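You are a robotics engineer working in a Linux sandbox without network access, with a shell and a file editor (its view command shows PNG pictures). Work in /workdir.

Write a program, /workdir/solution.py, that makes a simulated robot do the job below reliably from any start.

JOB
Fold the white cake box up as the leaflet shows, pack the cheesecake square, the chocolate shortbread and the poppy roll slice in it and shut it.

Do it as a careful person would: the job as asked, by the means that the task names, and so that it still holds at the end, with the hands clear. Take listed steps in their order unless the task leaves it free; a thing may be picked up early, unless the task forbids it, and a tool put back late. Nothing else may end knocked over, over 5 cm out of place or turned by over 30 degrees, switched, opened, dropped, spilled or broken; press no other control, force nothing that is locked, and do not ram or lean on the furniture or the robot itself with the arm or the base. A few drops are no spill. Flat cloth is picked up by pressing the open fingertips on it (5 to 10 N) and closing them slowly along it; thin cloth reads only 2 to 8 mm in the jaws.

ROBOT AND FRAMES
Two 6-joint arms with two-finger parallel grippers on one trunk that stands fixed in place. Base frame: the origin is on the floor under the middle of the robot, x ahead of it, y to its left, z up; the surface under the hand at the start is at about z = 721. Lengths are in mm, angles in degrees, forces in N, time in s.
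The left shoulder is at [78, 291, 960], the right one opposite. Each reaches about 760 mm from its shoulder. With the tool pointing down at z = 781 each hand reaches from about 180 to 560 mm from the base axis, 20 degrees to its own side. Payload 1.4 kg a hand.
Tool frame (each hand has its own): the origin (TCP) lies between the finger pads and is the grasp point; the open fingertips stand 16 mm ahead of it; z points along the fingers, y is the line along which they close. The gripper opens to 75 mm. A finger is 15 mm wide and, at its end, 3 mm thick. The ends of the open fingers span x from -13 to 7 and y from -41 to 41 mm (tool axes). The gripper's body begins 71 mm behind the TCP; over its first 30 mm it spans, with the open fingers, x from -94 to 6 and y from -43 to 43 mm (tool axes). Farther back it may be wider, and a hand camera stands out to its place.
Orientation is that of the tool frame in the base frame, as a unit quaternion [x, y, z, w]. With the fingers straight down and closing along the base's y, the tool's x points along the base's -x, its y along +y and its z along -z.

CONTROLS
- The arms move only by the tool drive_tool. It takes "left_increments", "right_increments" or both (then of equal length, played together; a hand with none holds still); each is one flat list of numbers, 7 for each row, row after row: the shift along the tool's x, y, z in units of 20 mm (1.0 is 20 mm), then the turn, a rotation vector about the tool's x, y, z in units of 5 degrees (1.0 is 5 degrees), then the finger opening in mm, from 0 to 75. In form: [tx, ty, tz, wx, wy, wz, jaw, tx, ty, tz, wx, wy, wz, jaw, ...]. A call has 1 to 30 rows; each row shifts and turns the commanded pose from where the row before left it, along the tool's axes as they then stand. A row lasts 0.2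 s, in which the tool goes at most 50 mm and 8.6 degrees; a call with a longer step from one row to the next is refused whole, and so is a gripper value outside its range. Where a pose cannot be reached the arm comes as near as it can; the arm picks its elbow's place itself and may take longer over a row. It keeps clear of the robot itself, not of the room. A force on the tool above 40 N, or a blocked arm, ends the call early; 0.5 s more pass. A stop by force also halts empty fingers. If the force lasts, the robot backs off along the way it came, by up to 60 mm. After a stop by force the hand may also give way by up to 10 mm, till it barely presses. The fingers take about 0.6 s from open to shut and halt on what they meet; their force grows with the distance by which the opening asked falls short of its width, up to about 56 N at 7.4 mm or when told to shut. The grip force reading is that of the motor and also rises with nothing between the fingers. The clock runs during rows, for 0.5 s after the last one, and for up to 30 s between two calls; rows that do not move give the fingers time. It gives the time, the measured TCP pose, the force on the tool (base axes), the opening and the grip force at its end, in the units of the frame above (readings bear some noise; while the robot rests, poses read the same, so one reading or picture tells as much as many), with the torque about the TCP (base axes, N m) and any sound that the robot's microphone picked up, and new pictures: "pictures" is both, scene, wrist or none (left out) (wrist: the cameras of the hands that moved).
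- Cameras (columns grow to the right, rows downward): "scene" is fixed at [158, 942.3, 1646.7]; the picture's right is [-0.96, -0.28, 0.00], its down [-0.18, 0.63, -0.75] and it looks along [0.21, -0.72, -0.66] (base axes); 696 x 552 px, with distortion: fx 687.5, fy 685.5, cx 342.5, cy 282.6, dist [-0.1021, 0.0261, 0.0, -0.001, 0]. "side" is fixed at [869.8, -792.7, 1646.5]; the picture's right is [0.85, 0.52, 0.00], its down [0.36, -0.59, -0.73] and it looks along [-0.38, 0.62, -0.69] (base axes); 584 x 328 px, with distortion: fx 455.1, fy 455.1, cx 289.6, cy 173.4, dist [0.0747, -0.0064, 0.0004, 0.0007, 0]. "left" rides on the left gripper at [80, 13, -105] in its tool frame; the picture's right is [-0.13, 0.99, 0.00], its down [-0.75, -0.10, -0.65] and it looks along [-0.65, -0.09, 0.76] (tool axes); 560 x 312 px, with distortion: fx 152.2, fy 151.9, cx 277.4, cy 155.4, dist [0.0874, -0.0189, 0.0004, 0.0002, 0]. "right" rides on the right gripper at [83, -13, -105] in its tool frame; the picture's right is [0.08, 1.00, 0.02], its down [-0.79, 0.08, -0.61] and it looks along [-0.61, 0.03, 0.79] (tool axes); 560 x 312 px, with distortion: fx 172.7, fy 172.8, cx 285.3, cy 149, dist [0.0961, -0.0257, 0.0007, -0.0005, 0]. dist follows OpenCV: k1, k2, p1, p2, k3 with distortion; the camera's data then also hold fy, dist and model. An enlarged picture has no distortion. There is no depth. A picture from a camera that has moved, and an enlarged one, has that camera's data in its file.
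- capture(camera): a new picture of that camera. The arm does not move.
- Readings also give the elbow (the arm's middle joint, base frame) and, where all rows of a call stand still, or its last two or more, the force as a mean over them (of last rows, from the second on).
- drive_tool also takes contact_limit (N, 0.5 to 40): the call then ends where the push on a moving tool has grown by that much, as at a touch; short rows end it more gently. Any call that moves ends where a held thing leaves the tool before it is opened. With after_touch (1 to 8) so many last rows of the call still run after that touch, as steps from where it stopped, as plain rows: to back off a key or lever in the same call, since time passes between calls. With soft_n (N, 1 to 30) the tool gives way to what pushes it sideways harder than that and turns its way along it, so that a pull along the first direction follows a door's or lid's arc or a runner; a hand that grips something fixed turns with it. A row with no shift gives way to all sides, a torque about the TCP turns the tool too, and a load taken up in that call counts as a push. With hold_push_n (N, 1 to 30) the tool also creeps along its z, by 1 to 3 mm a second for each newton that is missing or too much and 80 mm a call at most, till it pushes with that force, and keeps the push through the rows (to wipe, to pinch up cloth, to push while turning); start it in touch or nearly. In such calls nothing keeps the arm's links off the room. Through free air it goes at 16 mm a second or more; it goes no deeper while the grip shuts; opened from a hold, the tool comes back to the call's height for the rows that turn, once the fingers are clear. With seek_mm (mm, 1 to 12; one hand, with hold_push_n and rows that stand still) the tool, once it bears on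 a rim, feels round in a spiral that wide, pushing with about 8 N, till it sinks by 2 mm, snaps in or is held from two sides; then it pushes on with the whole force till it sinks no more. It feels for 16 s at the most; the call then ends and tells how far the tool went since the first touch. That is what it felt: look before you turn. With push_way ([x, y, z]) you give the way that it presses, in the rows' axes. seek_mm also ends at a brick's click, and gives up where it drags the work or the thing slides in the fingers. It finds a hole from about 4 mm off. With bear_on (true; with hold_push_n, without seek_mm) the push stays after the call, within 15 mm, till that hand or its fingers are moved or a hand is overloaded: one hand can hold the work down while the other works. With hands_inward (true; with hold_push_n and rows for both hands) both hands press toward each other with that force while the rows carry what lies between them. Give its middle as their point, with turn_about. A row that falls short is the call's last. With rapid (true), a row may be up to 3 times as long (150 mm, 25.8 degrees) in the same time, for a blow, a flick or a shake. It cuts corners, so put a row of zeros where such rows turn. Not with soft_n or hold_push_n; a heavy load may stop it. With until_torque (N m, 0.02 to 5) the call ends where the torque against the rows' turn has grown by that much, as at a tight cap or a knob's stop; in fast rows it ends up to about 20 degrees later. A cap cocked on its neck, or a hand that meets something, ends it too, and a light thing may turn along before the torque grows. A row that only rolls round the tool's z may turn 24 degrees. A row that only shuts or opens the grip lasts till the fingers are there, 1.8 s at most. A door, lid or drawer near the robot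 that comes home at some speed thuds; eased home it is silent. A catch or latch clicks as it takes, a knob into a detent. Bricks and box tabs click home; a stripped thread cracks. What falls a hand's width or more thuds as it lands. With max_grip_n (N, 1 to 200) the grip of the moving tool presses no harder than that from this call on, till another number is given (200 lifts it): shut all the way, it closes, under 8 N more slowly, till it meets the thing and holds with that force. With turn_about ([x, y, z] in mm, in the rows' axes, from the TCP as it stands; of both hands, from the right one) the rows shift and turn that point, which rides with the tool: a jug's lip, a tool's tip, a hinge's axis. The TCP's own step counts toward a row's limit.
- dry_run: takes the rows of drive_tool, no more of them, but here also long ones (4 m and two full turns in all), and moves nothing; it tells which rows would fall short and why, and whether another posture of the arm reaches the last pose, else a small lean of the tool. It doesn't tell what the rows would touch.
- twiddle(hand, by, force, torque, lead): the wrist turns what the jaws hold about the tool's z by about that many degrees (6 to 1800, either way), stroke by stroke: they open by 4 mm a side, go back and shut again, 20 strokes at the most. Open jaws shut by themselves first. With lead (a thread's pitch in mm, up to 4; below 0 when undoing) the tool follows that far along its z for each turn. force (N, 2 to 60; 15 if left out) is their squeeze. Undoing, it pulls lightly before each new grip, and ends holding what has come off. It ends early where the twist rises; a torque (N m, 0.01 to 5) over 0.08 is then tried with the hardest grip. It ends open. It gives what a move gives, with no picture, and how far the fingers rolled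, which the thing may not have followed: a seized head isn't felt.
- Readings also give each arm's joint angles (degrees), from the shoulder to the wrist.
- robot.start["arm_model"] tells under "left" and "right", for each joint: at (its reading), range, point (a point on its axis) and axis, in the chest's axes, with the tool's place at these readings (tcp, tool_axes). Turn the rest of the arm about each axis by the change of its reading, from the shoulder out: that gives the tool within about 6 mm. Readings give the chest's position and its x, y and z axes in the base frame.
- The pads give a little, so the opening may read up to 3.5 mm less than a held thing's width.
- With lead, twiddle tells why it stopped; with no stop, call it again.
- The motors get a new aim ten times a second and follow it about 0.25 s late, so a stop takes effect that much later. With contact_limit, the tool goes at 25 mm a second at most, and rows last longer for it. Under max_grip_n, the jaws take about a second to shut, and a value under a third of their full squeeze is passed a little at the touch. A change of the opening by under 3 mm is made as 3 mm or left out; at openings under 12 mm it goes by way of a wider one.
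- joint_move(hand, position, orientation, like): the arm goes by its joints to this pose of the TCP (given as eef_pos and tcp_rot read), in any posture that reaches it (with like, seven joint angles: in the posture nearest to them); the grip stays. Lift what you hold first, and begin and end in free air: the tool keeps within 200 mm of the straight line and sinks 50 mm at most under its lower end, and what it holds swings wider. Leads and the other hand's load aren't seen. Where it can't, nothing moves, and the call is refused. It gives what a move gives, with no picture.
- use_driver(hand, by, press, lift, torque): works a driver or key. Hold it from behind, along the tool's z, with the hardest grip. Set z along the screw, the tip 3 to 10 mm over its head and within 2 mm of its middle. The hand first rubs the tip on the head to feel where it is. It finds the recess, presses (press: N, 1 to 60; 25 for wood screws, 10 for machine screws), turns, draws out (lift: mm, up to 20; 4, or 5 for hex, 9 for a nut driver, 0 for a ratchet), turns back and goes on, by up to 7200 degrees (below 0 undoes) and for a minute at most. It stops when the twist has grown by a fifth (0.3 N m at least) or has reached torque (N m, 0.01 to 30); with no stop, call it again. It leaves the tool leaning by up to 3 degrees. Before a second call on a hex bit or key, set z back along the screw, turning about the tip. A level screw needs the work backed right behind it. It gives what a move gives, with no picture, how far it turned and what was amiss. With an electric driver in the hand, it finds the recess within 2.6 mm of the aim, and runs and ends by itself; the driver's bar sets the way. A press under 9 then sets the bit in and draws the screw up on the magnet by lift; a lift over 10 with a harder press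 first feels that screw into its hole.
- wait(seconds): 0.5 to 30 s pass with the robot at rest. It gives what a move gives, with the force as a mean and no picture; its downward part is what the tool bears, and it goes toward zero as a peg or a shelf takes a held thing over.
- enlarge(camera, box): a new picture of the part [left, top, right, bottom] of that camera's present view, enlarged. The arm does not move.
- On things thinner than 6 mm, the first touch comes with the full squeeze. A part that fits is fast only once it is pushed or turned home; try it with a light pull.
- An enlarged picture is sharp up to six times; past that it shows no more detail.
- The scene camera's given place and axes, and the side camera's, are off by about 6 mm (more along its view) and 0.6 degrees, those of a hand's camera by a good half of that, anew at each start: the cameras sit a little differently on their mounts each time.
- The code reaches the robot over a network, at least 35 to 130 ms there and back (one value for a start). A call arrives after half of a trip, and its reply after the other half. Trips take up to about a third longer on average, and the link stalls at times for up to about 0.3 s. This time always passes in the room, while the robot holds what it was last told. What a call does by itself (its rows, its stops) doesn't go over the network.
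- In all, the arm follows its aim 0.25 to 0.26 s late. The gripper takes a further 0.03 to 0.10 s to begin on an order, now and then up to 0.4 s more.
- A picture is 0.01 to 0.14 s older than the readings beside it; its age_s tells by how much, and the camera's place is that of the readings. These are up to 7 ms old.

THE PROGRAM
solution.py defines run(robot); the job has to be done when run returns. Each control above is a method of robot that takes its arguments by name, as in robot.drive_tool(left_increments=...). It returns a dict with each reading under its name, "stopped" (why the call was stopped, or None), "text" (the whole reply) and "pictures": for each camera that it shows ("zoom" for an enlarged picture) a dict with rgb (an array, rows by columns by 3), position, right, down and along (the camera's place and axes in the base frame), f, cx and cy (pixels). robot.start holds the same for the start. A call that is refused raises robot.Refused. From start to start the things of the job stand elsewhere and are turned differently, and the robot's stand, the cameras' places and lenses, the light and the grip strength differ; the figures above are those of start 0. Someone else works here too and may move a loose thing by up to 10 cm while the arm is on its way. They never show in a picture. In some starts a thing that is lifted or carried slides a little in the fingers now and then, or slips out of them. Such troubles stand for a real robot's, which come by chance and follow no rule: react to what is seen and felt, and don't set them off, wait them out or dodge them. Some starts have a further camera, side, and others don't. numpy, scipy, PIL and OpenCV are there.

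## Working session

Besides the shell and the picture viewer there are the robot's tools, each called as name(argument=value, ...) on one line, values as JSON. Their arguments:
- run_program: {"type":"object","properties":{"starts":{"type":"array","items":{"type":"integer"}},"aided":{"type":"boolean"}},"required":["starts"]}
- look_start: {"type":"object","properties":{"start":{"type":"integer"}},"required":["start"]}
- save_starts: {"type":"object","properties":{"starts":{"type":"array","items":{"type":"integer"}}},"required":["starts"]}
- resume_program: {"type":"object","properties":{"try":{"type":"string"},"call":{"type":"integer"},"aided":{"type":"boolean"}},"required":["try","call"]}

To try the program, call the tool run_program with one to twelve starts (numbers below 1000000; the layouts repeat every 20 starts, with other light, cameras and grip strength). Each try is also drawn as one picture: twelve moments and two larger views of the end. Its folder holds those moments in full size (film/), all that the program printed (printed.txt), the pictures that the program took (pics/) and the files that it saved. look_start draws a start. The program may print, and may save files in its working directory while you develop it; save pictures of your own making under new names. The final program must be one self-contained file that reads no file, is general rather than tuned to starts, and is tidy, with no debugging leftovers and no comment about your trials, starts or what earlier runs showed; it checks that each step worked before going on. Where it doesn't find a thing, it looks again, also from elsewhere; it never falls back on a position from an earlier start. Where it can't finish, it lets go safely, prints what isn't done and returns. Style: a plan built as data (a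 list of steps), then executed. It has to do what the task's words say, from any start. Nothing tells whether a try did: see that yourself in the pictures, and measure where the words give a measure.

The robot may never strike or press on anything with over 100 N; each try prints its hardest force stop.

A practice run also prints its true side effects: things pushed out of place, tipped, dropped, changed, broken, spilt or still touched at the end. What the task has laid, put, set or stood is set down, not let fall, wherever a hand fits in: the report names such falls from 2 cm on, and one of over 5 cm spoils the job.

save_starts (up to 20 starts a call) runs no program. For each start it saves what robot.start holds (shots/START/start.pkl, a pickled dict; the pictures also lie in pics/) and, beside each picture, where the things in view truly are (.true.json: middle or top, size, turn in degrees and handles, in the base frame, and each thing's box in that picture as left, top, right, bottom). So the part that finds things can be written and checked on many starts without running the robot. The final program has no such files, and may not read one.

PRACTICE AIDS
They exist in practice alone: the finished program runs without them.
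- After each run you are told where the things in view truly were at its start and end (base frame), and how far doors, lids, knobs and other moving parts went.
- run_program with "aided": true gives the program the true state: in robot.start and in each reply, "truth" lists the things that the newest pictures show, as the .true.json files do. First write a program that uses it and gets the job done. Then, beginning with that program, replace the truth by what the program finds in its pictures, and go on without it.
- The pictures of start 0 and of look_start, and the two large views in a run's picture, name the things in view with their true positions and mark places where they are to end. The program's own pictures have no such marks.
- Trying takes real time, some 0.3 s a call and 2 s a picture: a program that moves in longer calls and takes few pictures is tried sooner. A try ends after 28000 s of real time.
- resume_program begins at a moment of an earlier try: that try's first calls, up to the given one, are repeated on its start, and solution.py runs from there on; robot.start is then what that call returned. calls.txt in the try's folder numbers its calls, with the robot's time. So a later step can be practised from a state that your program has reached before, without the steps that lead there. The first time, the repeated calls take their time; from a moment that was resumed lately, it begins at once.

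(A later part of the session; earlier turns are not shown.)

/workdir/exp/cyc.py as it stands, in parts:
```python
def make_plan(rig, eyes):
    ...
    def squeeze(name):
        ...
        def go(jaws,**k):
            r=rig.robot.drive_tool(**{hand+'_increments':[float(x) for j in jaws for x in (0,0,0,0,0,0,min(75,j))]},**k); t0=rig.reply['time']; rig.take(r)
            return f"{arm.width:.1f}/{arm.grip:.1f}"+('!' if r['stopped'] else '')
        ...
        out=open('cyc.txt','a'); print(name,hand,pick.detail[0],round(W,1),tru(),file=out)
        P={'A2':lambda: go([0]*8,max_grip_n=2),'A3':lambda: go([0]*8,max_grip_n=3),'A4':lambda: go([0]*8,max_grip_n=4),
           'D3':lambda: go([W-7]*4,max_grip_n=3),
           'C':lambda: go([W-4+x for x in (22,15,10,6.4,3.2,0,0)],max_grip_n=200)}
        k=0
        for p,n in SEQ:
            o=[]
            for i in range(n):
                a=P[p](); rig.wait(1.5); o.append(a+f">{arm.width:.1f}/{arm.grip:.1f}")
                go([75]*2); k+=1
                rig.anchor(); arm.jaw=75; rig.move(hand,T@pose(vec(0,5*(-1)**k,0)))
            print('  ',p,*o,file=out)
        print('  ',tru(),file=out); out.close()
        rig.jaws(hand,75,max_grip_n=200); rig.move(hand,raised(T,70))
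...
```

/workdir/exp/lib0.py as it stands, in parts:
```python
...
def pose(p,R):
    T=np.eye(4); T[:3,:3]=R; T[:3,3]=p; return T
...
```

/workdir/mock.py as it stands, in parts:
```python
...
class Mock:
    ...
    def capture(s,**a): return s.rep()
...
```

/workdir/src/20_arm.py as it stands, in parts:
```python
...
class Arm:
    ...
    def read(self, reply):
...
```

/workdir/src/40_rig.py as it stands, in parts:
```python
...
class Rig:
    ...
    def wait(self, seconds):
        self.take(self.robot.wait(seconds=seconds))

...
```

run_program(starts=[190,166], aided=true)

```text
start 190: the program crashed; ended at 125 s after 74 calls; force stops 0; side effects: none; picture: runs/097_start190/film.png
truly, at the start (base frame, mm): white cake box middle [365.0, 168.0, 718.0], turned 164.0 degrees; cheesecake square middle [557.0, 148.0, 729.0], turned -171.0 degrees; white cake box inside top [364.0, 167.0, 719.0], turned 164.0 degrees; chocolate shortbread middle [514.0, -57.0, 730.0], turned -109.0 degrees; poppy roll slice middle [434.0, -184.0, 729.0], turned 0.0 degrees; white cake box right side middle [257.0, 199.0, 718.0], turned to 0.0 degrees (shut 90.0, open 0.0); white cake box back wall middle [332.0, 57.0, 718.0], turned to -0.0 degrees (shut 90.0, open 0.0); white cake box front wall middle [397.0, 279.0, 718.0], turned to -0.0 degrees (shut 90.0, open 0.0); white cake box left side middle [472.0, 136.0, 718.0], turned to 0.0 degrees (shut 90.0, open 0.0); white cake box right back ear middle [225.0, 89.0, 718.0], turned to 0.0 degrees (shut 90.0, open 0.0); folded daffodil napkin middle [464.0, -571.0, 832.0], turned 45.0 degrees; white cake box wall top middle [405.0, 306.0, 718.0], turned to -0.0 degrees (shut 90.0, open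 0.0); white cake box right front ear middle [290.0, 311.0, 718.0], turned to -0.0 degrees (shut 90.0, open 0.0); fork middle [77.0, -498.0, 764.0], turned -15.0 degrees; white cake box left back ear middle [440.0, 26.0, 718.0], turned to 0.0 degrees (shut 90.0, open 0.0); white cake box left front ear middle [505.0, 248.0, 718.0], turned to -0.0 degrees (shut 90.0, open 0.0)
truly, at the end (base frame, mm): white cake box middle [365.0, 168.0, 718.0], turned 164.0 degrees; cheesecake square middle [557.0, 148.0, 729.0], turned -171.0 degrees; white cake box inside top [364.0, 167.0, 719.0], turned 164.0 degrees; chocolate shortbread middle [514.0, -57.0, 730.0], turned -109.0 degrees; poppy roll slice middle [434.0, -184.0, 729.0], turned 0.0 degrees; white cake box left side middle [472.0, 136.0, 718.0], turned to 0.0 degrees (shut 90.0, open 0.0); white cake box left front ear middle [505.0, 248.0, 718.0], turned to -0.0 degrees (shut 90.0, open 0.0); white cake box left back ear middle [440.0, 26.0, 718.0], turned to 0.0 degrees (shut 90.0, open 0.0); white cake box front wall middle [397.0, 279.0, 718.0], turned to -0.0 degrees (shut 90.0, open 0.0); leaflet middle [725.0, 202.0, 850.0], turned 75.0 degrees; white cake box wall top middle [405.0, 306.0, 718.0], turned to -0.0 degrees (shut 90.0, open 0.0); white cake box inner wall middle [413.0, 333.0, 718.0], turned to -0.0 degrees (shut 90.0, open 0.0); white cake box back wall middle [332.0, 57.0, 718.0], turned to -0.0 degrees (shut 90.0, open 0.0); fork middle [77.0, -498.0, 764.0], turned -15.0 degrees; white cake box left lid wing middle [399.0, -83.0, 718.0], turned to 0.0 degrees (shut 90.0, open 0.0); white cake box lid flap middle [271.0, -154.0, 718.0], turned to 0.0 degrees (shut 90.0, open 0.0)
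truly, parts that move: white cake box right side turns from 90 (shut) to 0 (open) degrees: 0 at the start, 0 to 0 on the way, 0 at the end; white cake box back wall turns from 90 (shut) to 0 (open) degrees: -0 at the start, -0 to -0 on the way, -0 at the end; white cake box front wall turns from 90 (shut) to 0 (open) degrees: -0 at the start, -0 to -0 on the way, -0 at the end; white cake box left side turns from 90 (shut) to 0 (open) degrees: 0 at the start, 0 to 0 on the way, 0 at the end; white cake box right back ear turns from 90 (shut) to 0 (open) degrees: 0 at the start, 0 to 0 on the way, 0 at the end; white cake box wall top turns from 90 (shut) to 0 (open) degrees: -0 at the start, -0 to -0 on the way, -0 at the end; white cake box right front ear turns from 90 (shut) to 0 (open) degrees: -0 at the start, -0 to -0 on the way, -0 at the end; white cake box left back ear turns from 90 (shut) to 0 (open) degrees: 0 at the start, 0 to 0 on the way, 0 at the end
Traceback (most recent call last):
  File "solution.py", line 2432, in run
    try: _run(robot)
         ~~~~^^^^^^^
  File "solution.py", line 2312, in run
    carry_out(plan[0], rig, eyes)
    ~~~~~~~~~^^^^^^^^^^^^^^^^^^^^
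  File "solution.py", line 2424, in carry_out
    return _co(stage,rig,eyes)
  File "solution.py", line 2299, in carry_out
    eyes.look(step.act())
              ~~~~~~~~^^
  File "solution.py", line 2459, in squeeze
    out=open('cyc.txt','a'); print(name,hand,pick.detail[0],round(W,1),tru(),file=out)
                             ~~~~~^^^^^^^^^^^^^^^^^^^^^^^^^^^^^^^^^^^^^^^^^^^^^^^^^^^^
TypeError: print() got an unexpected keyword argument 'file'

start 166: the program crashed; ended at 114 s after 72 calls; force stops 0; side effects: none; picture: runs/097_start166/film.png
truly, at the start (base frame, mm): white cake box middle [329.0, -12.0, 727.0], turned -179.0 degrees; cheesecake square middle [522.0, -16.0, 739.0], turned 129.0 degrees; white cake box inside top [329.0, -13.0, 728.0], turned -179.0 degrees; chocolate shortbread middle [519.0, 185.0, 737.0], turned -122.0 degrees; poppy roll slice middle [567.0, -105.0, 739.0], turned -83.0 degrees; white cake box back wall middle [332.0, -128.0, 727.0], turned to -0.0 degrees (shut 90.0, open 0.0); white cake box left back ear middle [444.0, -124.0, 727.0], turned to 0.0 degrees (shut 90.0, open 0.0); white cake box lid middle [335.0, -240.0, 727.0], turned to 0.0 degrees (shut 90.0, open 0.0); white cake box left lid wing middle [438.0, -241.0, 727.0], turned to 0.0 degrees (shut 90.0, open 0.0); white cake box right back ear middle [220.0, -130.0, 727.0], turned to 0.0 degrees (shut 90.0, open 0.0); white cake box right lid wing middle [232.0, -246.0, 727.0], turned to 0.0 degrees (shut 90.0, open 0.0); white cake box left side middle [441.0, -9.0, 727.0], turned to 0.0 degrees (shut 90.0, open 0.0); white cake box inner wall middle [325.0, 160.0, 727.0], turned to -0.0 degrees (shut 90.0, open 0.0); white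 cake box wall top middle [326.0, 132.0, 727.0], turned to -0.0 degrees (shut 90.0, open 0.0); white cake box front wall middle [327.0, 104.0, 727.0], turned to -0.0 degrees (shut 90.0, open 0.0); white cake box lid flap middle [337.0, -348.0, 727.0], turned to 0.0 degrees (shut 90.0, open 0.0)
truly, at the end (base frame, mm): white cake box middle [329.0, -12.0, 727.0], turned -179.0 degrees; cheesecake square middle [522.0, -16.0, 739.0], turned 129.0 degrees; white cake box inside top [329.0, -13.0, 728.0], turned -179.0 degrees; chocolate shortbread middle [519.0, 185.0, 737.0], turned -122.0 degrees; poppy roll slice middle [567.0, -105.0, 739.0], turned -83.0 degrees; white cake box left side middle [441.0, -9.0, 727.0], turned to 0.0 degrees (shut 90.0, open 0.0); white cake box left back ear middle [444.0, -124.0, 727.0], turned to 0.0 degrees (shut 90.0, open 0.0); white cake box left front ear middle [438.0, 107.0, 727.0], turned to -0.0 degrees (shut 90.0, open 0.0); white cake box lid flap middle [337.0, -348.0, 727.0], turned to 0.0 degrees (shut 90.0, open 0.0); white cake box back wall middle [332.0, -128.0, 727.0], turned to -0.0 degrees (shut 90.0, open 0.0); white cake box front wall middle [327.0, 104.0, 727.0], turned to -0.0 degrees (shut 90.0, open 0.0); white cake box right lid wing middle [232.0, -246.0, 727.0], turned to 0.0 degrees (shut 90.0, open 0.0); white cake box wall top middle [326.0, 132.0, 727.0], turned to -0.0 degrees (shut 90.0, open 0.0); white cake box lid middle [335.0, -240.0, 727.0], turned to 0.0 degrees (shut 90.0, open 0.0); white cake box left lid wing middle [438.0, -241.0, 727.0], turned to 0.0 degrees (shut 90.0, open 0.0); white cake box inner wall middle [325.0, 160.0, 727.0], turned to -0.0 degrees (shut 90.0, open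 0.0)
truly, parts that move: white cake box back wall turns from 90 (shut) to 0 (open) degrees: -0 at the start, -0 to -0 on the way, -0 at the end; white cake box left back ear turns from 90 (shut) to 0 (open) degrees: 0 at the start, 0 to 0 on the way, 0 at the end; white cake box lid turns from 90 (shut) to 0 (open) degrees: 0 at the start, 0 to 0 on the way, 0 at the end; white cake box left lid wing turns from 90 (shut) to 0 (open) degrees: 0 at the start, 0 to 0 on the way, 0 at the end; white cake box right back ear turns from 90 (shut) to 0 (open) degrees: 0 at the start, 0 to 0 on the way, 0 at the end; white cake box right lid wing turns from 90 (shut) to 0 (open) degrees: 0 at the start, 0 to 0 on the way, 0 at the end; white cake box left side turns from 90 (shut) to 0 (open) degrees: 0 at the start, 0 to 0 on the way, 0 at the end; white cake box inner wall turns from 90 (shut) to 0 (open) degrees: -0 at the start, -0 to -0 on the way, -0 at the end
Traceback (most recent call last):
  File "solution.py", line 2432, in run
    try: _run(robot)
         ~~~~^^^^^^^
  File "solution.py", line 2312, in run
    carry_out(plan[0], rig, eyes)
    ~~~~~~~~~^^^^^^^^^^^^^^^^^^^^
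  File "solution.py", line 2424, in carry_out
    return _co(stage,rig,eyes)
  File "solution.py", line 2299, in carry_out
    eyes.look(step.act())
              ~~~~~~~~^^
  File "solution.py", line 2459, in squeeze
    out=open('cyc.txt','a'); print(name,hand,pick.detail[0],round(W,1),tru(),file=out)
                             ~~~~~^^^^^^^^^^^^^^^^^^^^^^^^^^^^^^^^^^^^^^^^^^^^^^^^^^^^
TypeError: print() got an unexpected keyword argument 'file'
```

```bash
cd /workdir && cat runs/097_*/cyc.txt | cut -c1-200
```

```text
(no output)
```

```bash
cd /workdir && sed -i 's/print(/__import__("builtins").print(/g' exp/cyc.py && X=cyc ./mk 'calls=1500'
```

```text
(no output)
```

run_program(starts=[190,166], aided=true)

```text
start 190: the program ran to its end; ended at 688 s after 465 calls; force stops 0; side effects: none; picture: runs/098_start190/film.png
truly, at the start (base frame, mm): white cake box middle [365.0, 168.0, 718.0], turned 164.0 degrees; cheesecake square middle [557.0, 148.0, 729.0], turned -171.0 degrees; white cake box inside top [364.0, 167.0, 719.0], turned 164.0 degrees; chocolate shortbread middle [514.0, -57.0, 730.0], turned -109.0 degrees; poppy roll slice middle [434.0, -184.0, 729.0], turned 0.0 degrees; white cake box right side middle [257.0, 199.0, 718.0], turned to 0.0 degrees (shut 90.0, open 0.0); white cake box back wall middle [332.0, 57.0, 718.0], turned to -0.0 degrees (shut 90.0, open 0.0); white cake box front wall middle [397.0, 279.0, 718.0], turned to -0.0 degrees (shut 90.0, open 0.0); white cake box left side middle [472.0, 136.0, 718.0], turned to 0.0 degrees (shut 90.0, open 0.0); white cake box right back ear middle [225.0, 89.0, 718.0], turned to 0.0 degrees (shut 90.0, open 0.0); folded daffodil napkin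 middle [464.0, -571.0, 832.0], turned 45.0 degrees; white cake box wall top middle [405.0, 306.0, 718.0], turned to -0.0 degrees (shut 90.0, open 0.0); white cake box right front ear middle [290.0, 311.0, 718.0], turned to -0.0 degrees (shut 90.0, open 0.0); fork middle [77.0, -498.0, 764.0], turned -15.0 degrees; white cake box left back ear middle [440.0, 26.0, 718.0], turned to 0.0 degrees (shut 90.0, open 0.0); white cake box left front ear middle [505.0, 248.0, 718.0], turned to -0.0 degrees (shut 90.0, open 0.0)
truly, at the end (base frame, mm): white cake box middle [365.0, 168.0, 718.0], turned 164.0 degrees; cheesecake square middle [595.0, 174.0, 728.0], turned 165.0 degrees; white cake box inside top [364.0, 167.0, 719.0], turned 164.0 degrees; chocolate shortbread middle [540.0, -62.0, 730.0], turned -111.0 degrees; poppy roll slice middle [429.0, -174.0, 729.0], turned -12.0 degrees; white cake box right front ear middle [290.0, 311.0, 718.0], turned to -0.0 degrees (shut 90.0, open 0.0); white cake box right side middle [257.0, 199.0, 718.0], turned to 0.0 degrees (shut 90.0, open 0.0); white cake box wall top middle [405.0, 306.0, 718.0], turned to -0.0 degrees (shut 90.0, open 0.0); white cake box front wall middle [397.0, 279.0, 718.0], turned to -0.0 degrees (shut 90.0, open 0.0); white cake box inner wall middle [413.0, 333.0, 718.0], turned to -0.0 degrees (shut 90.0, open 0.0); fork middle [77.0, -498.0, 764.0], turned -15.0 degrees; white cake box lid flap middle [271.0, -154.0, 718.0], turned to 0.0 degrees (shut 90.0, open 0.0); folded daffodil napkin middle [464.0, -571.0, 832.0], turned 45.0 degrees; white cake box right back ear middle [225.0, 89.0, 718.0], turned to 0.0 degrees (shut 90.0, open 0.0); white cake box left front ear middle [505.0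, 248.0, 718.0], turned to -0.0 degrees (shut 90.0, open 0.0); white cake box lid middle [301.0, -51.0, 718.0], turned to 0.0 degrees (shut 90.0, open 0.0)
truly, parts that move: white cake box right side turns from 90 (shut) to 0 (open) degrees: 0 at the start, 0 to 0 on the way, 0 at the end; white cake box back wall turns from 90 (shut) to 0 (open) degrees: -0 at the start, -0 to -0 on the way, -0 at the end; white cake box front wall turns from 90 (shut) to 0 (open) degrees: -0 at the start, -0 to -0 on the way, -0 at the end; white cake box left side turns from 90 (shut) to 0 (open) degrees: 0 at the start, 0 to 0 on the way, 0 at the end; white cake box right back ear turns from 90 (shut) to 0 (open) degrees: 0 at the start, 0 to 0 on the way, 0 at the end; white cake box wall top turns from 90 (shut) to 0 (open) degrees: -0 at the start, -0 to -0 on the way, -0 at the end; white cake box right front ear turns from 90 (shut) to 0 (open) degrees: -0 at the start, -0 to -0 on the way, -0 at the end; white cake box left back ear turns from 90 (shut) to 0 (open) degrees: 0 at the start, 0 to 0 on the way, 0 at the end
The box is folded, packed and shut.

start 166: the program ran to its end; ended at 659 s after 465 calls; force stops 0; side effects: cb cheesecake broken; picture: runs/098_start166/film.png
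truly, at the start (base frame, mm): white cake box middle [329.0, -12.0, 727.0], turned -179.0 degrees; cheesecake square middle [522.0, -16.0, 739.0], turned 129.0 degrees; white cake box inside top [329.0, -13.0, 728.0], turned -179.0 degrees; chocolate shortbread middle [519.0, 185.0, 737.0], turned -122.0 degrees; poppy roll slice middle [567.0, -105.0, 739.0], turned -83.0 degrees; white cake box back wall middle [332.0, -128.0, 727.0], turned to -0.0 degrees (shut 90.0, open 0.0); white cake box left back ear middle [444.0, -124.0, 727.0], turned to 0.0 degrees (shut 90.0, open 0.0); white cake box lid middle [335.0, -240.0, 727.0], turned to 0.0 degrees (shut 90.0, open 0.0); white cake box left lid wing middle [438.0, -241.0, 727.0], turned to 0.0 degrees (shut 90.0, open 0.0); white cake box right back ear middle [220.0, -130.0, 727.0], turned to 0.0 degrees (shut 90.0, open 0.0); white cake box right lid wing middle [232.0, -246.0, 727.0], turned to 0.0 degrees (shut 90.0, open 0.0); white cake box left side middle [441.0, -9.0, 727.0], turned to 0.0 degrees (shut 90.0, open 0.0); white cake box inner wall middle [325.0, 160.0, 727.0], turned to -0.0 degrees (shut 90.0, open 0.0); white cake box wall top middle [326.0, 132.0, 727.0], turned to -0.0 degrees (shut 90.0, open 0.0); white cake box front wall middle [327.0, 104.0, 727.0], turned to -0.0 degrees (shut 90.0, open 0.0); white cake box lid flap middle [337.0, -348.0, 727.0], turned to 0.0 degrees (shut 90.0, open 0.0)
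truly, at the end (base frame, mm): white cake box middle [329.0, -12.0, 727.0], turned -179.0 degrees; cheesecake square middle [523.0, -14.0, 739.0], turned 129.0 degrees; white cake box inside top [329.0, -13.0, 728.0], turned -179.0 degrees; chocolate shortbread middle [535.0, 177.0, 737.0], turned -122.0 degrees; poppy roll slice middle [573.0, -100.0, 739.0], turned -74.0 degrees; white cake box lid flap middle [337.0, -348.0, 727.0], turned to 0.0 degrees (shut 90.0, open 0.0); white cake box right lid wing middle [232.0, -246.0, 727.0], turned to 0.0 degrees (shut 90.0, open 0.0); white cake box lid middle [335.0, -240.0, 727.0], turned to 0.0 degrees (shut 90.0, open 0.0); white cake box inner wall middle [325.0, 160.0, 727.0], turned to -0.0 degrees (shut 90.0, open 0.0); white cake box left lid wing middle [438.0, -241.0, 727.0], turned to 0.0 degrees (shut 90.0, open 0.0); white cake box wall top middle [326.0, 132.0, 727.0], turned to -0.0 degrees (shut 90.0, open 0.0); white cake box right back ear middle [220.0, -130.0, 727.0], turned to 0.0 degrees (shut 90.0, open 0.0); fork middle [317.0, -600.0, 773.0], turned 6.0 degrees; white cake box back wall middle [332.0, -128.0, 727.0], turned to -0.0 degrees (shut 90.0, open 0.0); white cake box front wall middle [327.0, 104.0, 727.0], turned to -0.0 degrees (shut 90.0, open 0.0); white cake box right front ear middle [215.0, 102.0, 727.0], turned to -0.0 degrees (shut 90.0, open 0.0)
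truly, parts that move: white cake box back wall turns from 90 (shut) to 0 (open) degrees: -0 at the start, -0 to -0 on the way, -0 at the end; white cake box left back ear turns from 90 (shut) to 0 (open) degrees: 0 at the start, 0 to 0 on the way, 0 at the end; white cake box lid turns from 90 (shut) to 0 (open) degrees: 0 at the start, 0 to 0 on the way, 0 at the end; white cake box left lid wing turns from 90 (shut) to 0 (open) degrees: 0 at the start, 0 to 0 on the way, 0 at the end; white cake box right back ear turns from 90 (shut) to 0 (open) degrees: 0 at the start, 0 to 0 on the way, 0 at the end; white cake box right lid wing turns from 90 (shut) to 0 (open) degrees: 0 at the start, 0 to 0 on the way, 0 at the end; white cake box left side turns from 90 (shut) to 0 (open) degrees: 0 at the start, 0 to 0 on the way, 0 at the end; white cake box inner wall turns from 90 (shut) to 0 (open) degrees: -0 at the start, -0 to -0 on the way, -0 at the end
The box is folded, packed and shut.
```

```bash
cd /workdir && cat runs/098_*/cyc.txt | cut -c1-200
```

```text
cheesecake square left 20 45.7 [([48.0, 48.0, 22.0], [726.0, 752.0])]
   A2 45.2/1.8>45.2/1.0 45.6/1.6>45.2/1.5 45.6/2.2>44.8/2.8
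   A3 44.5/2.0>44.5/2.0 41.4/4.2>41.4/3.7 44.5/2.1>44.5/1.8
   A4 42.9/2.4>42.9/2.5 43.3/2.5>43.3/2.7 41.0/4.4>41.0/4.6
   D3 42.2/3.8>42.2/3.8 42.2/3.4>42.2/3.5 42.2/3.5>42.2/3.1
   A2 38.0/12.6>37.2/5.7
   C 40.7/2.6>40.7/2.2 41.8/2.5>41.8/2.1 42.9/0.5>41.0/0.9 39.9/2.4>39.9/2.7 40.3/2.0>40.3/2.6
   A2 38.8/3.1>38.8/2.2
   [([48.0, 48.0, 22.0], [726.0, 752.0])]
chocolate shortbread left 32 48.6 [([52.0, 52.0, 21.0], [726.0, 747.0])]
   A2 46.4/2.5>46.4/2.1 48.6/2.7>48.6/1.7 44.8/3.6>44.8/3.6
   A3 45.2/3.5>45.2/3.6 45.2/3.4>45.2/3.4 45.2/3.8>45.2/3.4
   A4 42.6/6.8>42.6/7.1 46.4/2.4>46.4/3.0 42.9/5.8>42.9/5.9
   D3 46.4/2.7>46.4/2.7 45.2/3.1>45.2/3.0 45.2/3.0>45.2/2.8
   A2 47.5/2.1>47.5/1.8
   C 44.5/4.7!>44.1/4.3 44.1/3.9!>44.1/4.4 43.7/4.1!>43.7/4.3 44.1/3.9!>44.1/3.8 44.8/3.0!>44.8/3.0
   A2 47.1/1.1>47.1/1.7
   [([52.0, 52.0, 21.0], [727.0, 747.0])]
poppy roll slice right 20 49.5 [([51.0, 51.0, 21.0], [728.0, 749.0])]
   A2 44.8/2.9>44.8/3.5 46.4/1.3>46.4/1.9 44.8/3.2>44.8/3.5
   A3 44.1/4.0>44.1/3.7 44.8/2.7>44.8/2.7 43.7/3.7>43.7/3.4
   A4 43.7/3.6>43.7/3.6 47.5/1.9>44.1/3.4 44.1/3.3>44.1/3.3
   D3 43.7/3.4>43.7/2.9 43.7/2.8>43.7/3.6 43.7/2.8>43.7/3.5
   A2 47.1/2.2>47.1/1.5
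   C 44.5/3.6>44.5/2.8 45.6/1.3>45.6/1.1 44.1/1.7>44.1/1.4 44.1/1.6>44.1/1.8 44.1/1.5>44.1/0.7
   A2 44.5/0.9>44.5/1.2
   [([51.0, 51.0, 21.0], [729.0, 749.0])]
cheesecake square left 48 53.1 [([53.0, 53.0, 22.0], [717.0, 741.0])]
   A2 47.5/1.7>47.5/2.0 47.5/1.8>47.5/1.5 46.3/2.1>46.3/2.3
   A3 45.1/3.1>45.1/2.5 45.1/3.0>45.1/2.4 45.1/2.9>45.1/2.9
   A4 46.3/3.6>46.3/3.2 43.2/5.1>43.2/4.6 45.4/2.8>45.4/2.9
   D3 45.1/3.3!>45.1/2.8 47.3/0.8!>44.9/3.4 46.6/1.4>46.6/1.4
   A2 45.4/3.1>45.4/2.6
   C 48.7/1.2!>48.7/1.6 47.5/1.8>47.5/1.8 49.0/1.1>49.0/1.1 49.0/0.0>49.0/0.1 48.7/1.0>48.7/0.9
   A2 0.0/16.0>0.0/16.4
   [([53.0, 53.0, 22.0], [717.0, 739.0])]
chocolate shortbread left 46 47.6 [([50.0, 50.0, 21.0], [719.0, 740.0])]
   A2 43.7/2.1>43.7/1.8 43.7/2.2>43.7/2.4 43.4/2.5>43.4/2.5
   A3 42.5/3.2>42.5/2.9 42.2/3.6>42.0/3.7 42.2/3.4>42.2/3.1
   A4 42.2/3.1>42.2/3.6 43.2/2.5>43.2/2.3 43.2/2.7>43.2/2.3
   D3 41.5/3.5>41.5/4.6 44.4/1.9>44.4/2.0 40.8/4.3>40.8/4.5
   A2 43.4/2.2>43.7/2.7
   C 42.7/3.1!>42.7/3.1 43.0/2.3!>43.0/3.0 42.7/2.4!>42.7/3.0 43.2/2.7!>43.2/2.3 43.2/2.6!>43.2/2.6
   A2 44.4/2.0>44.4/1.6
   [([50.0, 50.0, 21.0], [719.0, 740.0])]
poppy roll slice right 4 50.5 [([52.0, 52.0, 21.0], [717.0, 741.0])]
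   A2 44.9/2.2>44.9/2.4 46.3/1.4>46.3/2.0 44.6/2.1>44.6/2.2
   A3 42.7/3.4>42.7/3.5 42.7/4.0>42.7/3.7 43.7/2.7>43.7/2.6
   A4 43.9/2.8>43.9/3.1 41.5/4.6>41.5/3.8 43.7/2.9>43.7/3.2
   D3 43.7/2.5>43.7/2.2 43.9/3.2>43.9/2.7 43.9/2.5>43.9/2.5
   A2 44.6/2.1>44.6/2.9
   C 45.6/1.4!>45.6/1.4 46.1/2.0!>46.1/1.8 45.8/2.0!>45.8/1.8 46.1/1.8!>46.1/1.7 45.8/2.0!>45.8/1.5
   A2 46.3/1.3>46.3/1.6
   [([52.0, 52.0, 21.0], [717.0, 742.0])]
```

```bash
cd /workdir && python3 - <<'E'
s=open('exp/cyc.py').read()
a=s.index("        P={'A2'"); b=s.index("        k=0")
s=s[:a]+'''        def where():
            r=rig.robot.capture(camera=hand); return np.array([t['centre'] for t in r.get('truth') or [] if t['name']==name][0])
        c0=where(); T0=T
        P={'D':lambda: go([W-6]*3,max_grip_n=3),
           'F':lambda: go([W-1]*2,max_grip_n=3) and go([W-4.1]*2,max_grip_n=3) and go([W-7.2]*2,max_grip_n=3)}
'''+s[b:]
s=s.replace("""a=P[p](); rig.wait(1.5); o.append(a+f">{arm.width:.1f}/{arm.grip:.1f}")""","""t=rig.reply['time']; a=P[p](); o.append(a+f"({rig.reply['time']-t:.0f})")""")
s=s.replace("go([75]*2); k+=1","go([75]*2); k+=1\n                if k%4==0: T=pose((where()-c0)*[1,1,0])@T0")
s=s[:s.index("SEQ=[")]+"SEQ=[('D',10),('D',10),('F',8)]\n"
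open('exp/cyc.py','w').write(s)
E
X=cyc ./mk 'calls=1500'
```

```text
(no output)
```

run_program(starts=[190,166,270,277], aided=true)

```text
start 190: the program ran to its end; ended at 789 s after 613 calls; force stops 0; side effects: cb cheesecake broken; cb shortbread broken; cb poppy broken; picture: runs/099_start190/film.png
truly, at the start (base frame, mm): white cake box middle [365.0, 168.0, 718.0], turned 164.0 degrees; cheesecake square middle [557.0, 148.0, 729.0], turned -171.0 degrees; white cake box inside top [364.0, 167.0, 719.0], turned 164.0 degrees; chocolate shortbread middle [514.0, -57.0, 730.0], turned -109.0 degrees; poppy roll slice middle [434.0, -184.0, 729.0], turned 0.0 degrees; white cake box right side middle [257.0, 199.0, 718.0], turned to 0.0 degrees (shut 90.0, open 0.0); white cake box back wall middle [332.0, 57.0, 718.0], turned to -0.0 degrees (shut 90.0, open 0.0); white cake box front wall middle [397.0, 279.0, 718.0], turned to -0.0 degrees (shut 90.0, open 0.0); white cake box left side middle [472.0, 136.0, 718.0], turned to 0.0 degrees (shut 90.0, open 0.0); white cake box right back ear middle [225.0, 89.0, 718.0], turned to 0.0 degrees (shut 90.0, open 0.0); folded daffodil napkin middle [464.0, -571.0, 832.0], turned 45.0 degrees; white cake box wall top middle [405.0, 306.0, 718.0], turned to -0.0 degrees (shut 90.0, open 0.0); white cake box right front ear middle [290.0, 311.0, 718.0], turned to -0.0 degrees (shut 90.0, open 0.0); fork middle [77.0, -498.0, 764.0], turned -15.0 degrees; white cake box left back ear middle [440.0, 26.0, 718.0], turned to 0.0 degrees (shut 90.0, open 0.0); white cake box left front ear middle [505.0, 248.0, 718.0], turned to -0.0 degrees (shut 90.0, open 0.0)
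truly, at the end (base frame, mm): white cake box middle [365.0, 168.0, 718.0], turned 164.0 degrees; cheesecake square middle [583.0, 140.0, 728.0], turned -169.0 degrees; white cake box inside top [364.0, 167.0, 719.0], turned 164.0 degrees; chocolate shortbread middle [529.0, -75.0, 730.0], turned -108.0 degrees; poppy roll slice middle [478.0, -183.0, 730.0], turned -9.0 degrees; white cake box right front ear middle [290.0, 311.0, 718.0], turned to -0.0 degrees (shut 90.0, open 0.0); white cake box right side middle [257.0, 199.0, 718.0], turned to 0.0 degrees (shut 90.0, open 0.0); white cake box wall top middle [405.0, 306.0, 718.0], turned to -0.0 degrees (shut 90.0, open 0.0); white cake box front wall middle [397.0, 279.0, 718.0], turned to -0.0 degrees (shut 90.0, open 0.0); white cake box inner wall middle [413.0, 333.0, 718.0], turned to -0.0 degrees (shut 90.0, open 0.0); fork middle [77.0, -498.0, 764.0], turned -15.0 degrees; white cake box lid flap middle [271.0, -154.0, 718.0], turned to 0.0 degrees (shut 90.0, open 0.0); folded daffodil napkin middle [464.0, -571.0, 832.0], turned 45.0 degrees; white cake box right back ear middle [225.0, 89.0, 718.0], turned to 0.0 degrees (shut 90.0, open 0.0); white cake box left front ear middle [505.0, 248.0, 718.0], turned to -0.0 degrees (shut 90.0, open 0.0); white cake box lid middle [301.0, -51.0, 718.0], turned to 0.0 degrees (shut 90.0, open 0.0)
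truly, parts that move: white cake box right side turns from 90 (shut) to 0 (open) degrees: 0 at the start, 0 to 0 on the way, 0 at the end; white cake box back wall turns from 90 (shut) to 0 (open) degrees: -0 at the start, -0 to -0 on the way, -0 at the end; white cake box front wall turns from 90 (shut) to 0 (open) degrees: -0 at the start, -0 to -0 on the way, -0 at the end; white cake box left side turns from 90 (shut) to 0 (open) degrees: 0 at the start, 0 to 0 on the way, 0 at the end; white cake box right back ear turns from 90 (shut) to 0 (open) degrees: 0 at the start, 0 to 0 on the way, 0 at the end; white cake box wall top turns from 90 (shut) to 0 (open) degrees: -0 at the start, -0 to -0 on the way, -0 at the end; white cake box right front ear turns from 90 (shut) to 0 (open) degrees: -0 at the start, -0 to -0 on the way, -0 at the end; white cake box left back ear turns from 90 (shut) to 0 (open) degrees: 0 at the start, 0 to 0 on the way, 0 at the end
The box is folded, packed and shut.

start 166: the program ran to its end; ended at 747 s after 612 calls; force stops 0; side effects: cb cheesecake broken; cb shortbread broken; cb poppy broken; picture: runs/099_start166/film.png
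truly, at the start (base frame, mm): white cake box middle [329.0, -12.0, 727.0], turned -179.0 degrees; cheesecake square middle [522.0, -16.0, 739.0], turned 129.0 degrees; white cake box inside top [329.0, -13.0, 728.0], turned -179.0 degrees; chocolate shortbread middle [519.0, 185.0, 737.0], turned -122.0 degrees; poppy roll slice middle [567.0, -105.0, 739.0], turned -83.0 degrees; white cake box back wall middle [332.0, -128.0, 727.0], turned to -0.0 degrees (shut 90.0, open 0.0); white cake box left back ear middle [444.0, -124.0, 727.0], turned to 0.0 degrees (shut 90.0, open 0.0); white cake box lid middle [335.0, -240.0, 727.0], turned to 0.0 degrees (shut 90.0, open 0.0); white cake box left lid wing middle [438.0, -241.0, 727.0], turned to 0.0 degrees (shut 90.0, open 0.0); white cake box right back ear middle [220.0, -130.0, 727.0], turned to 0.0 degrees (shut 90.0, open 0.0); white cake box right lid wing middle [232.0, -246.0, 727.0], turned to 0.0 degrees (shut 90.0, open 0.0); white cake box left side middle [441.0, -9.0, 727.0], turned to 0.0 degrees (shut 90.0, open 0.0); white cake box inner wall middle [325.0, 160.0, 727.0], turned to -0.0 degrees (shut 90.0, open 0.0); white cake box wall top middle [326.0, 132.0, 727.0], turned to -0.0 degrees (shut 90.0, open 0.0); white cake box front wall middle [327.0, 104.0, 727.0], turned to -0.0 degrees (shut 90.0, open 0.0); white cake box lid flap middle [337.0, -348.0, 727.0], turned to 0.0 degrees (shut 90.0, open 0.0)
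truly, at the end (base frame, mm): white cake box middle [329.0, -12.0, 728.0], turned -179.0 degrees; cheesecake square middle [512.0, -53.0, 739.0], turned 129.0 degrees; white cake box inside top [329.0, -14.0, 729.0], turned -179.0 degrees; chocolate shortbread middle [502.0, 169.0, 737.0], turned -121.0 degrees; poppy roll slice middle [582.0, -137.0, 739.0], turned -76.0 degrees; white cake box lid flap middle [337.0, -348.0, 728.0], turned to -0.0 degrees (shut 90.0, open 0.0); white cake box right lid wing middle [231.0, -246.0, 727.0], turned to 0.0 degrees (shut 90.0, open 0.0); white cake box lid middle [334.0, -240.0, 728.0], turned to 0.0 degrees (shut 90.0, open 0.0); white cake box inner wall middle [325.0, 160.0, 728.0], turned to -0.0 degrees (shut 90.0, open 0.0); white cake box left lid wing middle [438.0, -241.0, 728.0], turned to -0.0 degrees (shut 90.0, open 0.0); white cake box wall top middle [326.0, 132.0, 728.0], turned to -0.0 degrees (shut 90.0, open 0.0); white cake box right back ear middle [220.0, -130.0, 728.0], turned to -0.0 degrees (shut 90.0, open 0.0); fork middle [317.0, -600.0, 773.0], turned 6.0 degrees; white cake box back wall middle [332.0, -128.0, 728.0], turned to -0.0 degrees (shut 90.0, open 0.0); white cake box front wall middle [326.0, 103.0, 728.0], turned to 0.0 degrees (shut 90.0, open 0.0); white cake box right front ear middle [215.0, 102.0, 728.0], turned to 0.0 degrees (shut 90.0, open 0.0)
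truly, parts that move: white cake box back wall turns from 90 (shut) to 0 (open) degrees: -0 at the start, -0 to -0 on the way, -0 at the end; white cake box left back ear turns from 90 (shut) to 0 (open) degrees: 0 at the start, 0 to 0 on the way, 0 at the end; white cake box lid turns from 90 (shut) to 0 (open) degrees: 0 at the start, 0 to 0 on the way, 0 at the end; white cake box left lid wing turns from 90 (shut) to 0 (open) degrees: 0 at the start, 0 to 0 on the way, -0 at the end; white cake box right back ear turns from 90 (shut) to 0 (open) degrees: 0 at the start, 0 to 0 on the way, -0 at the end; white cake box right lid wing turns from 90 (shut) to 0 (open) degrees: 0 at the start, 0 to 0 on the way, 0 at the end; white cake box left side turns from 90 (shut) to 0 (open) degrees: 0 at the start, 0 to 0 on the way, -0 at the end; white cake box inner wall turns from 90 (shut) to 0 (open) degrees: -0 at the start, -0 to -0 on the way, -0 at the end
The box is folded, packed and shut.

start 270: the program ran to its end; ended at 784 s after 615 calls; force stops 0; side effects: cb shortbread broken; picture: runs/099_start270/film.png
truly, at the start (base frame, mm): white cake box middle [365.0, 168.0, 718.0], turned 164.0 degrees; cheesecake square middle [557.0, 148.0, 729.0], turned -171.0 degrees; white cake box inside top [364.0, 167.0, 719.0], turned 164.0 degrees; chocolate shortbread middle [514.0, -57.0, 730.0], turned -109.0 degrees; poppy roll slice middle [434.0, -184.0, 729.0], turned 0.0 degrees; folded daffodil napkin middle [464.0, -571.0, 832.0], turned 45.0 degrees; white cake box right side middle [257.0, 199.0, 718.0], turned to 0.0 degrees (shut 90.0, open 0.0); white cake box back wall middle [332.0, 57.0, 718.0], turned to -0.0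 degrees (shut 90.0, open 0.0); white cake box right back ear middle [225.0, 89.0, 718.0], turned to 0.0 degrees (shut 90.0, open 0.0); fork middle [77.0, -498.0, 764.0], turned -15.0 degrees; white cake box left side middle [472.0, 136.0, 718.0], turned to 0.0 degrees (shut 90.0, open 0.0); white cake box front wall middle [397.0, 279.0, 718.0], turned to -0.0 degrees (shut 90.0, open 0.0); white cake box right front ear middle [290.0, 311.0, 718.0], turned to -0.0 degrees (shut 90.0, open 0.0); white cake box left back ear middle [440.0, 26.0, 718.0], turned to 0.0 degrees (shut 90.0, open 0.0); white cake box lid middle [301.0, -51.0, 718.0], turned to 0.0 degrees (shut 90.0, open 0.0); white cake box right lid wing middle [201.0, -26.0, 718.0], turned to 0.0 degrees (shut 90.0, open 0.0)
truly, at the end (base frame, mm): white cake box middle [365.0, 168.0, 718.0], turned 164.0 degrees; cheesecake square middle [581.0, 142.0, 728.0], turned -172.0 degrees; white cake box inside top [364.0, 167.0, 719.0], turned 164.0 degrees; chocolate shortbread middle [528.0, -76.0, 730.0], turned -107.0 degrees; poppy roll slice middle [475.0, -185.0, 729.0], turned 3.0 degrees; white cake box right front ear middle [290.0, 311.0, 718.0], turned to -0.0 degrees (shut 90.0, open 0.0); white cake box right side middle [257.0, 199.0, 718.0], turned to 0.0 degrees (shut 90.0, open 0.0); white cake box wall top middle [405.0, 306.0, 718.0], turned to -0.0 degrees (shut 90.0, open 0.0); white cake box front wall middle [397.0, 279.0, 718.0], turned to -0.0 degrees (shut 90.0, open 0.0); white cake box inner wall middle [413.0, 333.0, 718.0], turned to -0.0 degrees (shut 90.0, open 0.0); fork middle [77.0, -498.0, 764.0], turned -15.0 degrees; white cake box lid flap middle [271.0, -154.0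, 718.0], turned to 0.0 degrees (shut 90.0, open 0.0); folded daffodil napkin middle [464.0, -571.0, 832.0], turned 45.0 degrees; white cake box right back ear middle [225.0, 89.0, 718.0], turned to 0.0 degrees (shut 90.0, open 0.0); white cake box left front ear middle [505.0, 248.0, 718.0], turned to -0.0 degrees (shut 90.0, open 0.0); white cake box lid middle [301.0, -51.0, 718.0], turned to 0.0 degrees (shut 90.0, open 0.0)
truly, parts that move: white cake box right side turns from 90 (shut) to 0 (open) degrees: 0 at the start, 0 to 0 on the way, 0 at the end; white cake box back wall turns from 90 (shut) to 0 (open) degrees: -0 at the start, -0 to -0 on the way, -0 at the end; white cake box right back ear turns from 90 (shut) to 0 (open) degrees: 0 at the start, 0 to 0 on the way, 0 at the end; white cake box left side turns from 90 (shut) to 0 (open) degrees: 0 at the start, 0 to 0 on the way, 0 at the end; white cake box front wall turns from 90 (shut) to 0 (open) degrees: -0 at the start, -0 to -0 on the way, -0 at the end; white cake box right front ear turns from 90 (shut) to 0 (open) degrees: -0 at the start, -0 to -0 on the way, -0 at the end; white cake box left back ear turns from 90 (shut) to 0 (open) degrees: 0 at the start, 0 to 0 on the way, 0 at the end; white cake box lid turns from 90 (shut) to 0 (open) degrees: 0 at the start, 0 to 0 on the way, 0 at the end
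The box is folded, packed and shut.

start 277: the program ran to its end; ended at 794 s after 615 calls; force stops 0; side effects: none; picture: runs/099_start277/film.png
truly, at the start (base frame, mm): white cake box middle [394.0, 118.0, 723.0], turned -176.0 degrees; cheesecake square middle [617.0, 191.0, 736.0], turned 112.0 degrees; white cake box inside top [394.0, 117.0, 724.0], turned -176.0 degrees; chocolate shortbread middle [591.0, 285.0, 733.0], turned 96.0 degrees; poppy roll slice middle [621.0, -96.0, 733.0], turned 0.0 degrees; white cake box right back ear middle [290.0, -4.0, 723.0], turned to 0.0 degrees (shut 90.0, open 0.0); white cake box right lid wing middle [307.0, -120.0, 723.0], turned to 0.0 degrees (shut 90.0, open 0.0); white cake box right front ear middle [274.0, 227.0, 723.0], turned to -0.0 degrees (shut 90.0, open 0.0); white cake box right side middle [282.0, 111.0, 723.0], turned to 0.0 degrees (shut 90.0, open 0.0); white cake box back wall middle [402.0, 3.0, 723.0], turned to -0.0 degrees (shut 90.0, open 0.0); white cake box front wall middle [386.0, 234.0, 723.0], turned to -0.0 degrees (shut 90.0, open 0.0); white cake box lid middle [409.0, -109.0, 723.0], turned to 0.0 degrees (shut 90.0, open 0.0); white cake box wall top middle [384.0, 262.0, 723.0], turned to -0.0 degrees (shut 90.0, open 0.0); white cake box inner wall middle [382.0, 290.0, 723.0], turned to -0.0 degrees (shut 90.0, open 0.0); white cake box lid flap middle [417.0, -217.0, 723.0], turned to 0.0 degrees (shut 90.0, open 0.0); white cake box left front ear middle [497.0, 242.0, 723.0], turned to -0.0 degrees (shut 90.0, open 0.0)
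truly, at the end (base frame, mm): white cake box middle [394.0, 118.0, 723.0], turned -176.0 degrees; cheesecake square middle [634.0, 172.0, 736.0], turned 112.0 degrees; white cake box inside top [394.0, 117.0, 724.0], turned -176.0 degrees; chocolate shortbread middle [611.0, 274.0, 733.0], turned 96.0 degrees; poppy roll slice middle [634.0, -120.0, 733.0], turned -7.0 degrees; white cake box right front ear middle [274.0, 227.0, 723.0], turned to -0.0 degrees (shut 90.0, open 0.0); white cake box inner wall middle [382.0, 290.0, 723.0], turned to -0.0 degrees (shut 90.0, open 0.0); white cake box wall top middle [384.0, 262.0, 723.0], turned to -0.0 degrees (shut 90.0, open 0.0); white cake box front wall middle [386.0, 234.0, 723.0], turned to -0.0 degrees (shut 90.0, open 0.0); fork middle [379.0, -491.0, 769.0], turned 6.0 degrees; white cake box lid flap middle [417.0, -217.0, 723.0], turned to 0.0 degrees (shut 90.0, open 0.0); white cake box right side middle [282.0, 111.0, 723.0], turned to 0.0 degrees (shut 90.0, open 0.0); white cake box right lid wing middle [307.0, -120.0, 723.0], turned to 0.0 degrees (shut 90.0, open 0.0); white cake box left front ear middle [497.0, 242.0, 723.0], turned to -0.0 degrees (shut 90.0, open 0.0); white cake box lid middle [409.0, -109.0, 723.0], turned to 0.0 degrees (shut 90.0, open 0.0); white cake box left side middle [505.0, 126.0, 723.0], turned to 0.0 degrees (shut 90.0, open 0.0)
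truly, parts that move: white cake box right back ear turns from 90 (shut) to 0 (open) degrees: 0 at the start, 0 to 0 on the way, 0 at the end; white cake box right lid wing turns from 90 (shut) to 0 (open) degrees: 0 at the start, 0 to 0 on the way, 0 at the end; white cake box right front ear turns from 90 (shut) to 0 (open) degrees: -0 at the start, -0 to -0 on the way, -0 at the end; white cake box right side turns from 90 (shut) to 0 (open) degrees: 0 at the start, 0 to 0 on the way, 0 at the end; white cake box back wall turns from 90 (shut) to 0 (open) degrees: -0 at the start, -0 to -0 on the way, -0 at the end; white cake box front wall turns from 90 (shut) to 0 (open) degrees: -0 at the start, -0 to -0 on the way, -0 at the end; white cake box lid turns from 90 (shut) to 0 (open) degrees: 0 at the start, 0 to 0 on the way, 0 at the end; white cake box wall top turns from 90 (shut) to 0 (open) degrees: -0 at the start, -0 to -0 on the way, -0 at the end
The box is folded, packed and shut.
```

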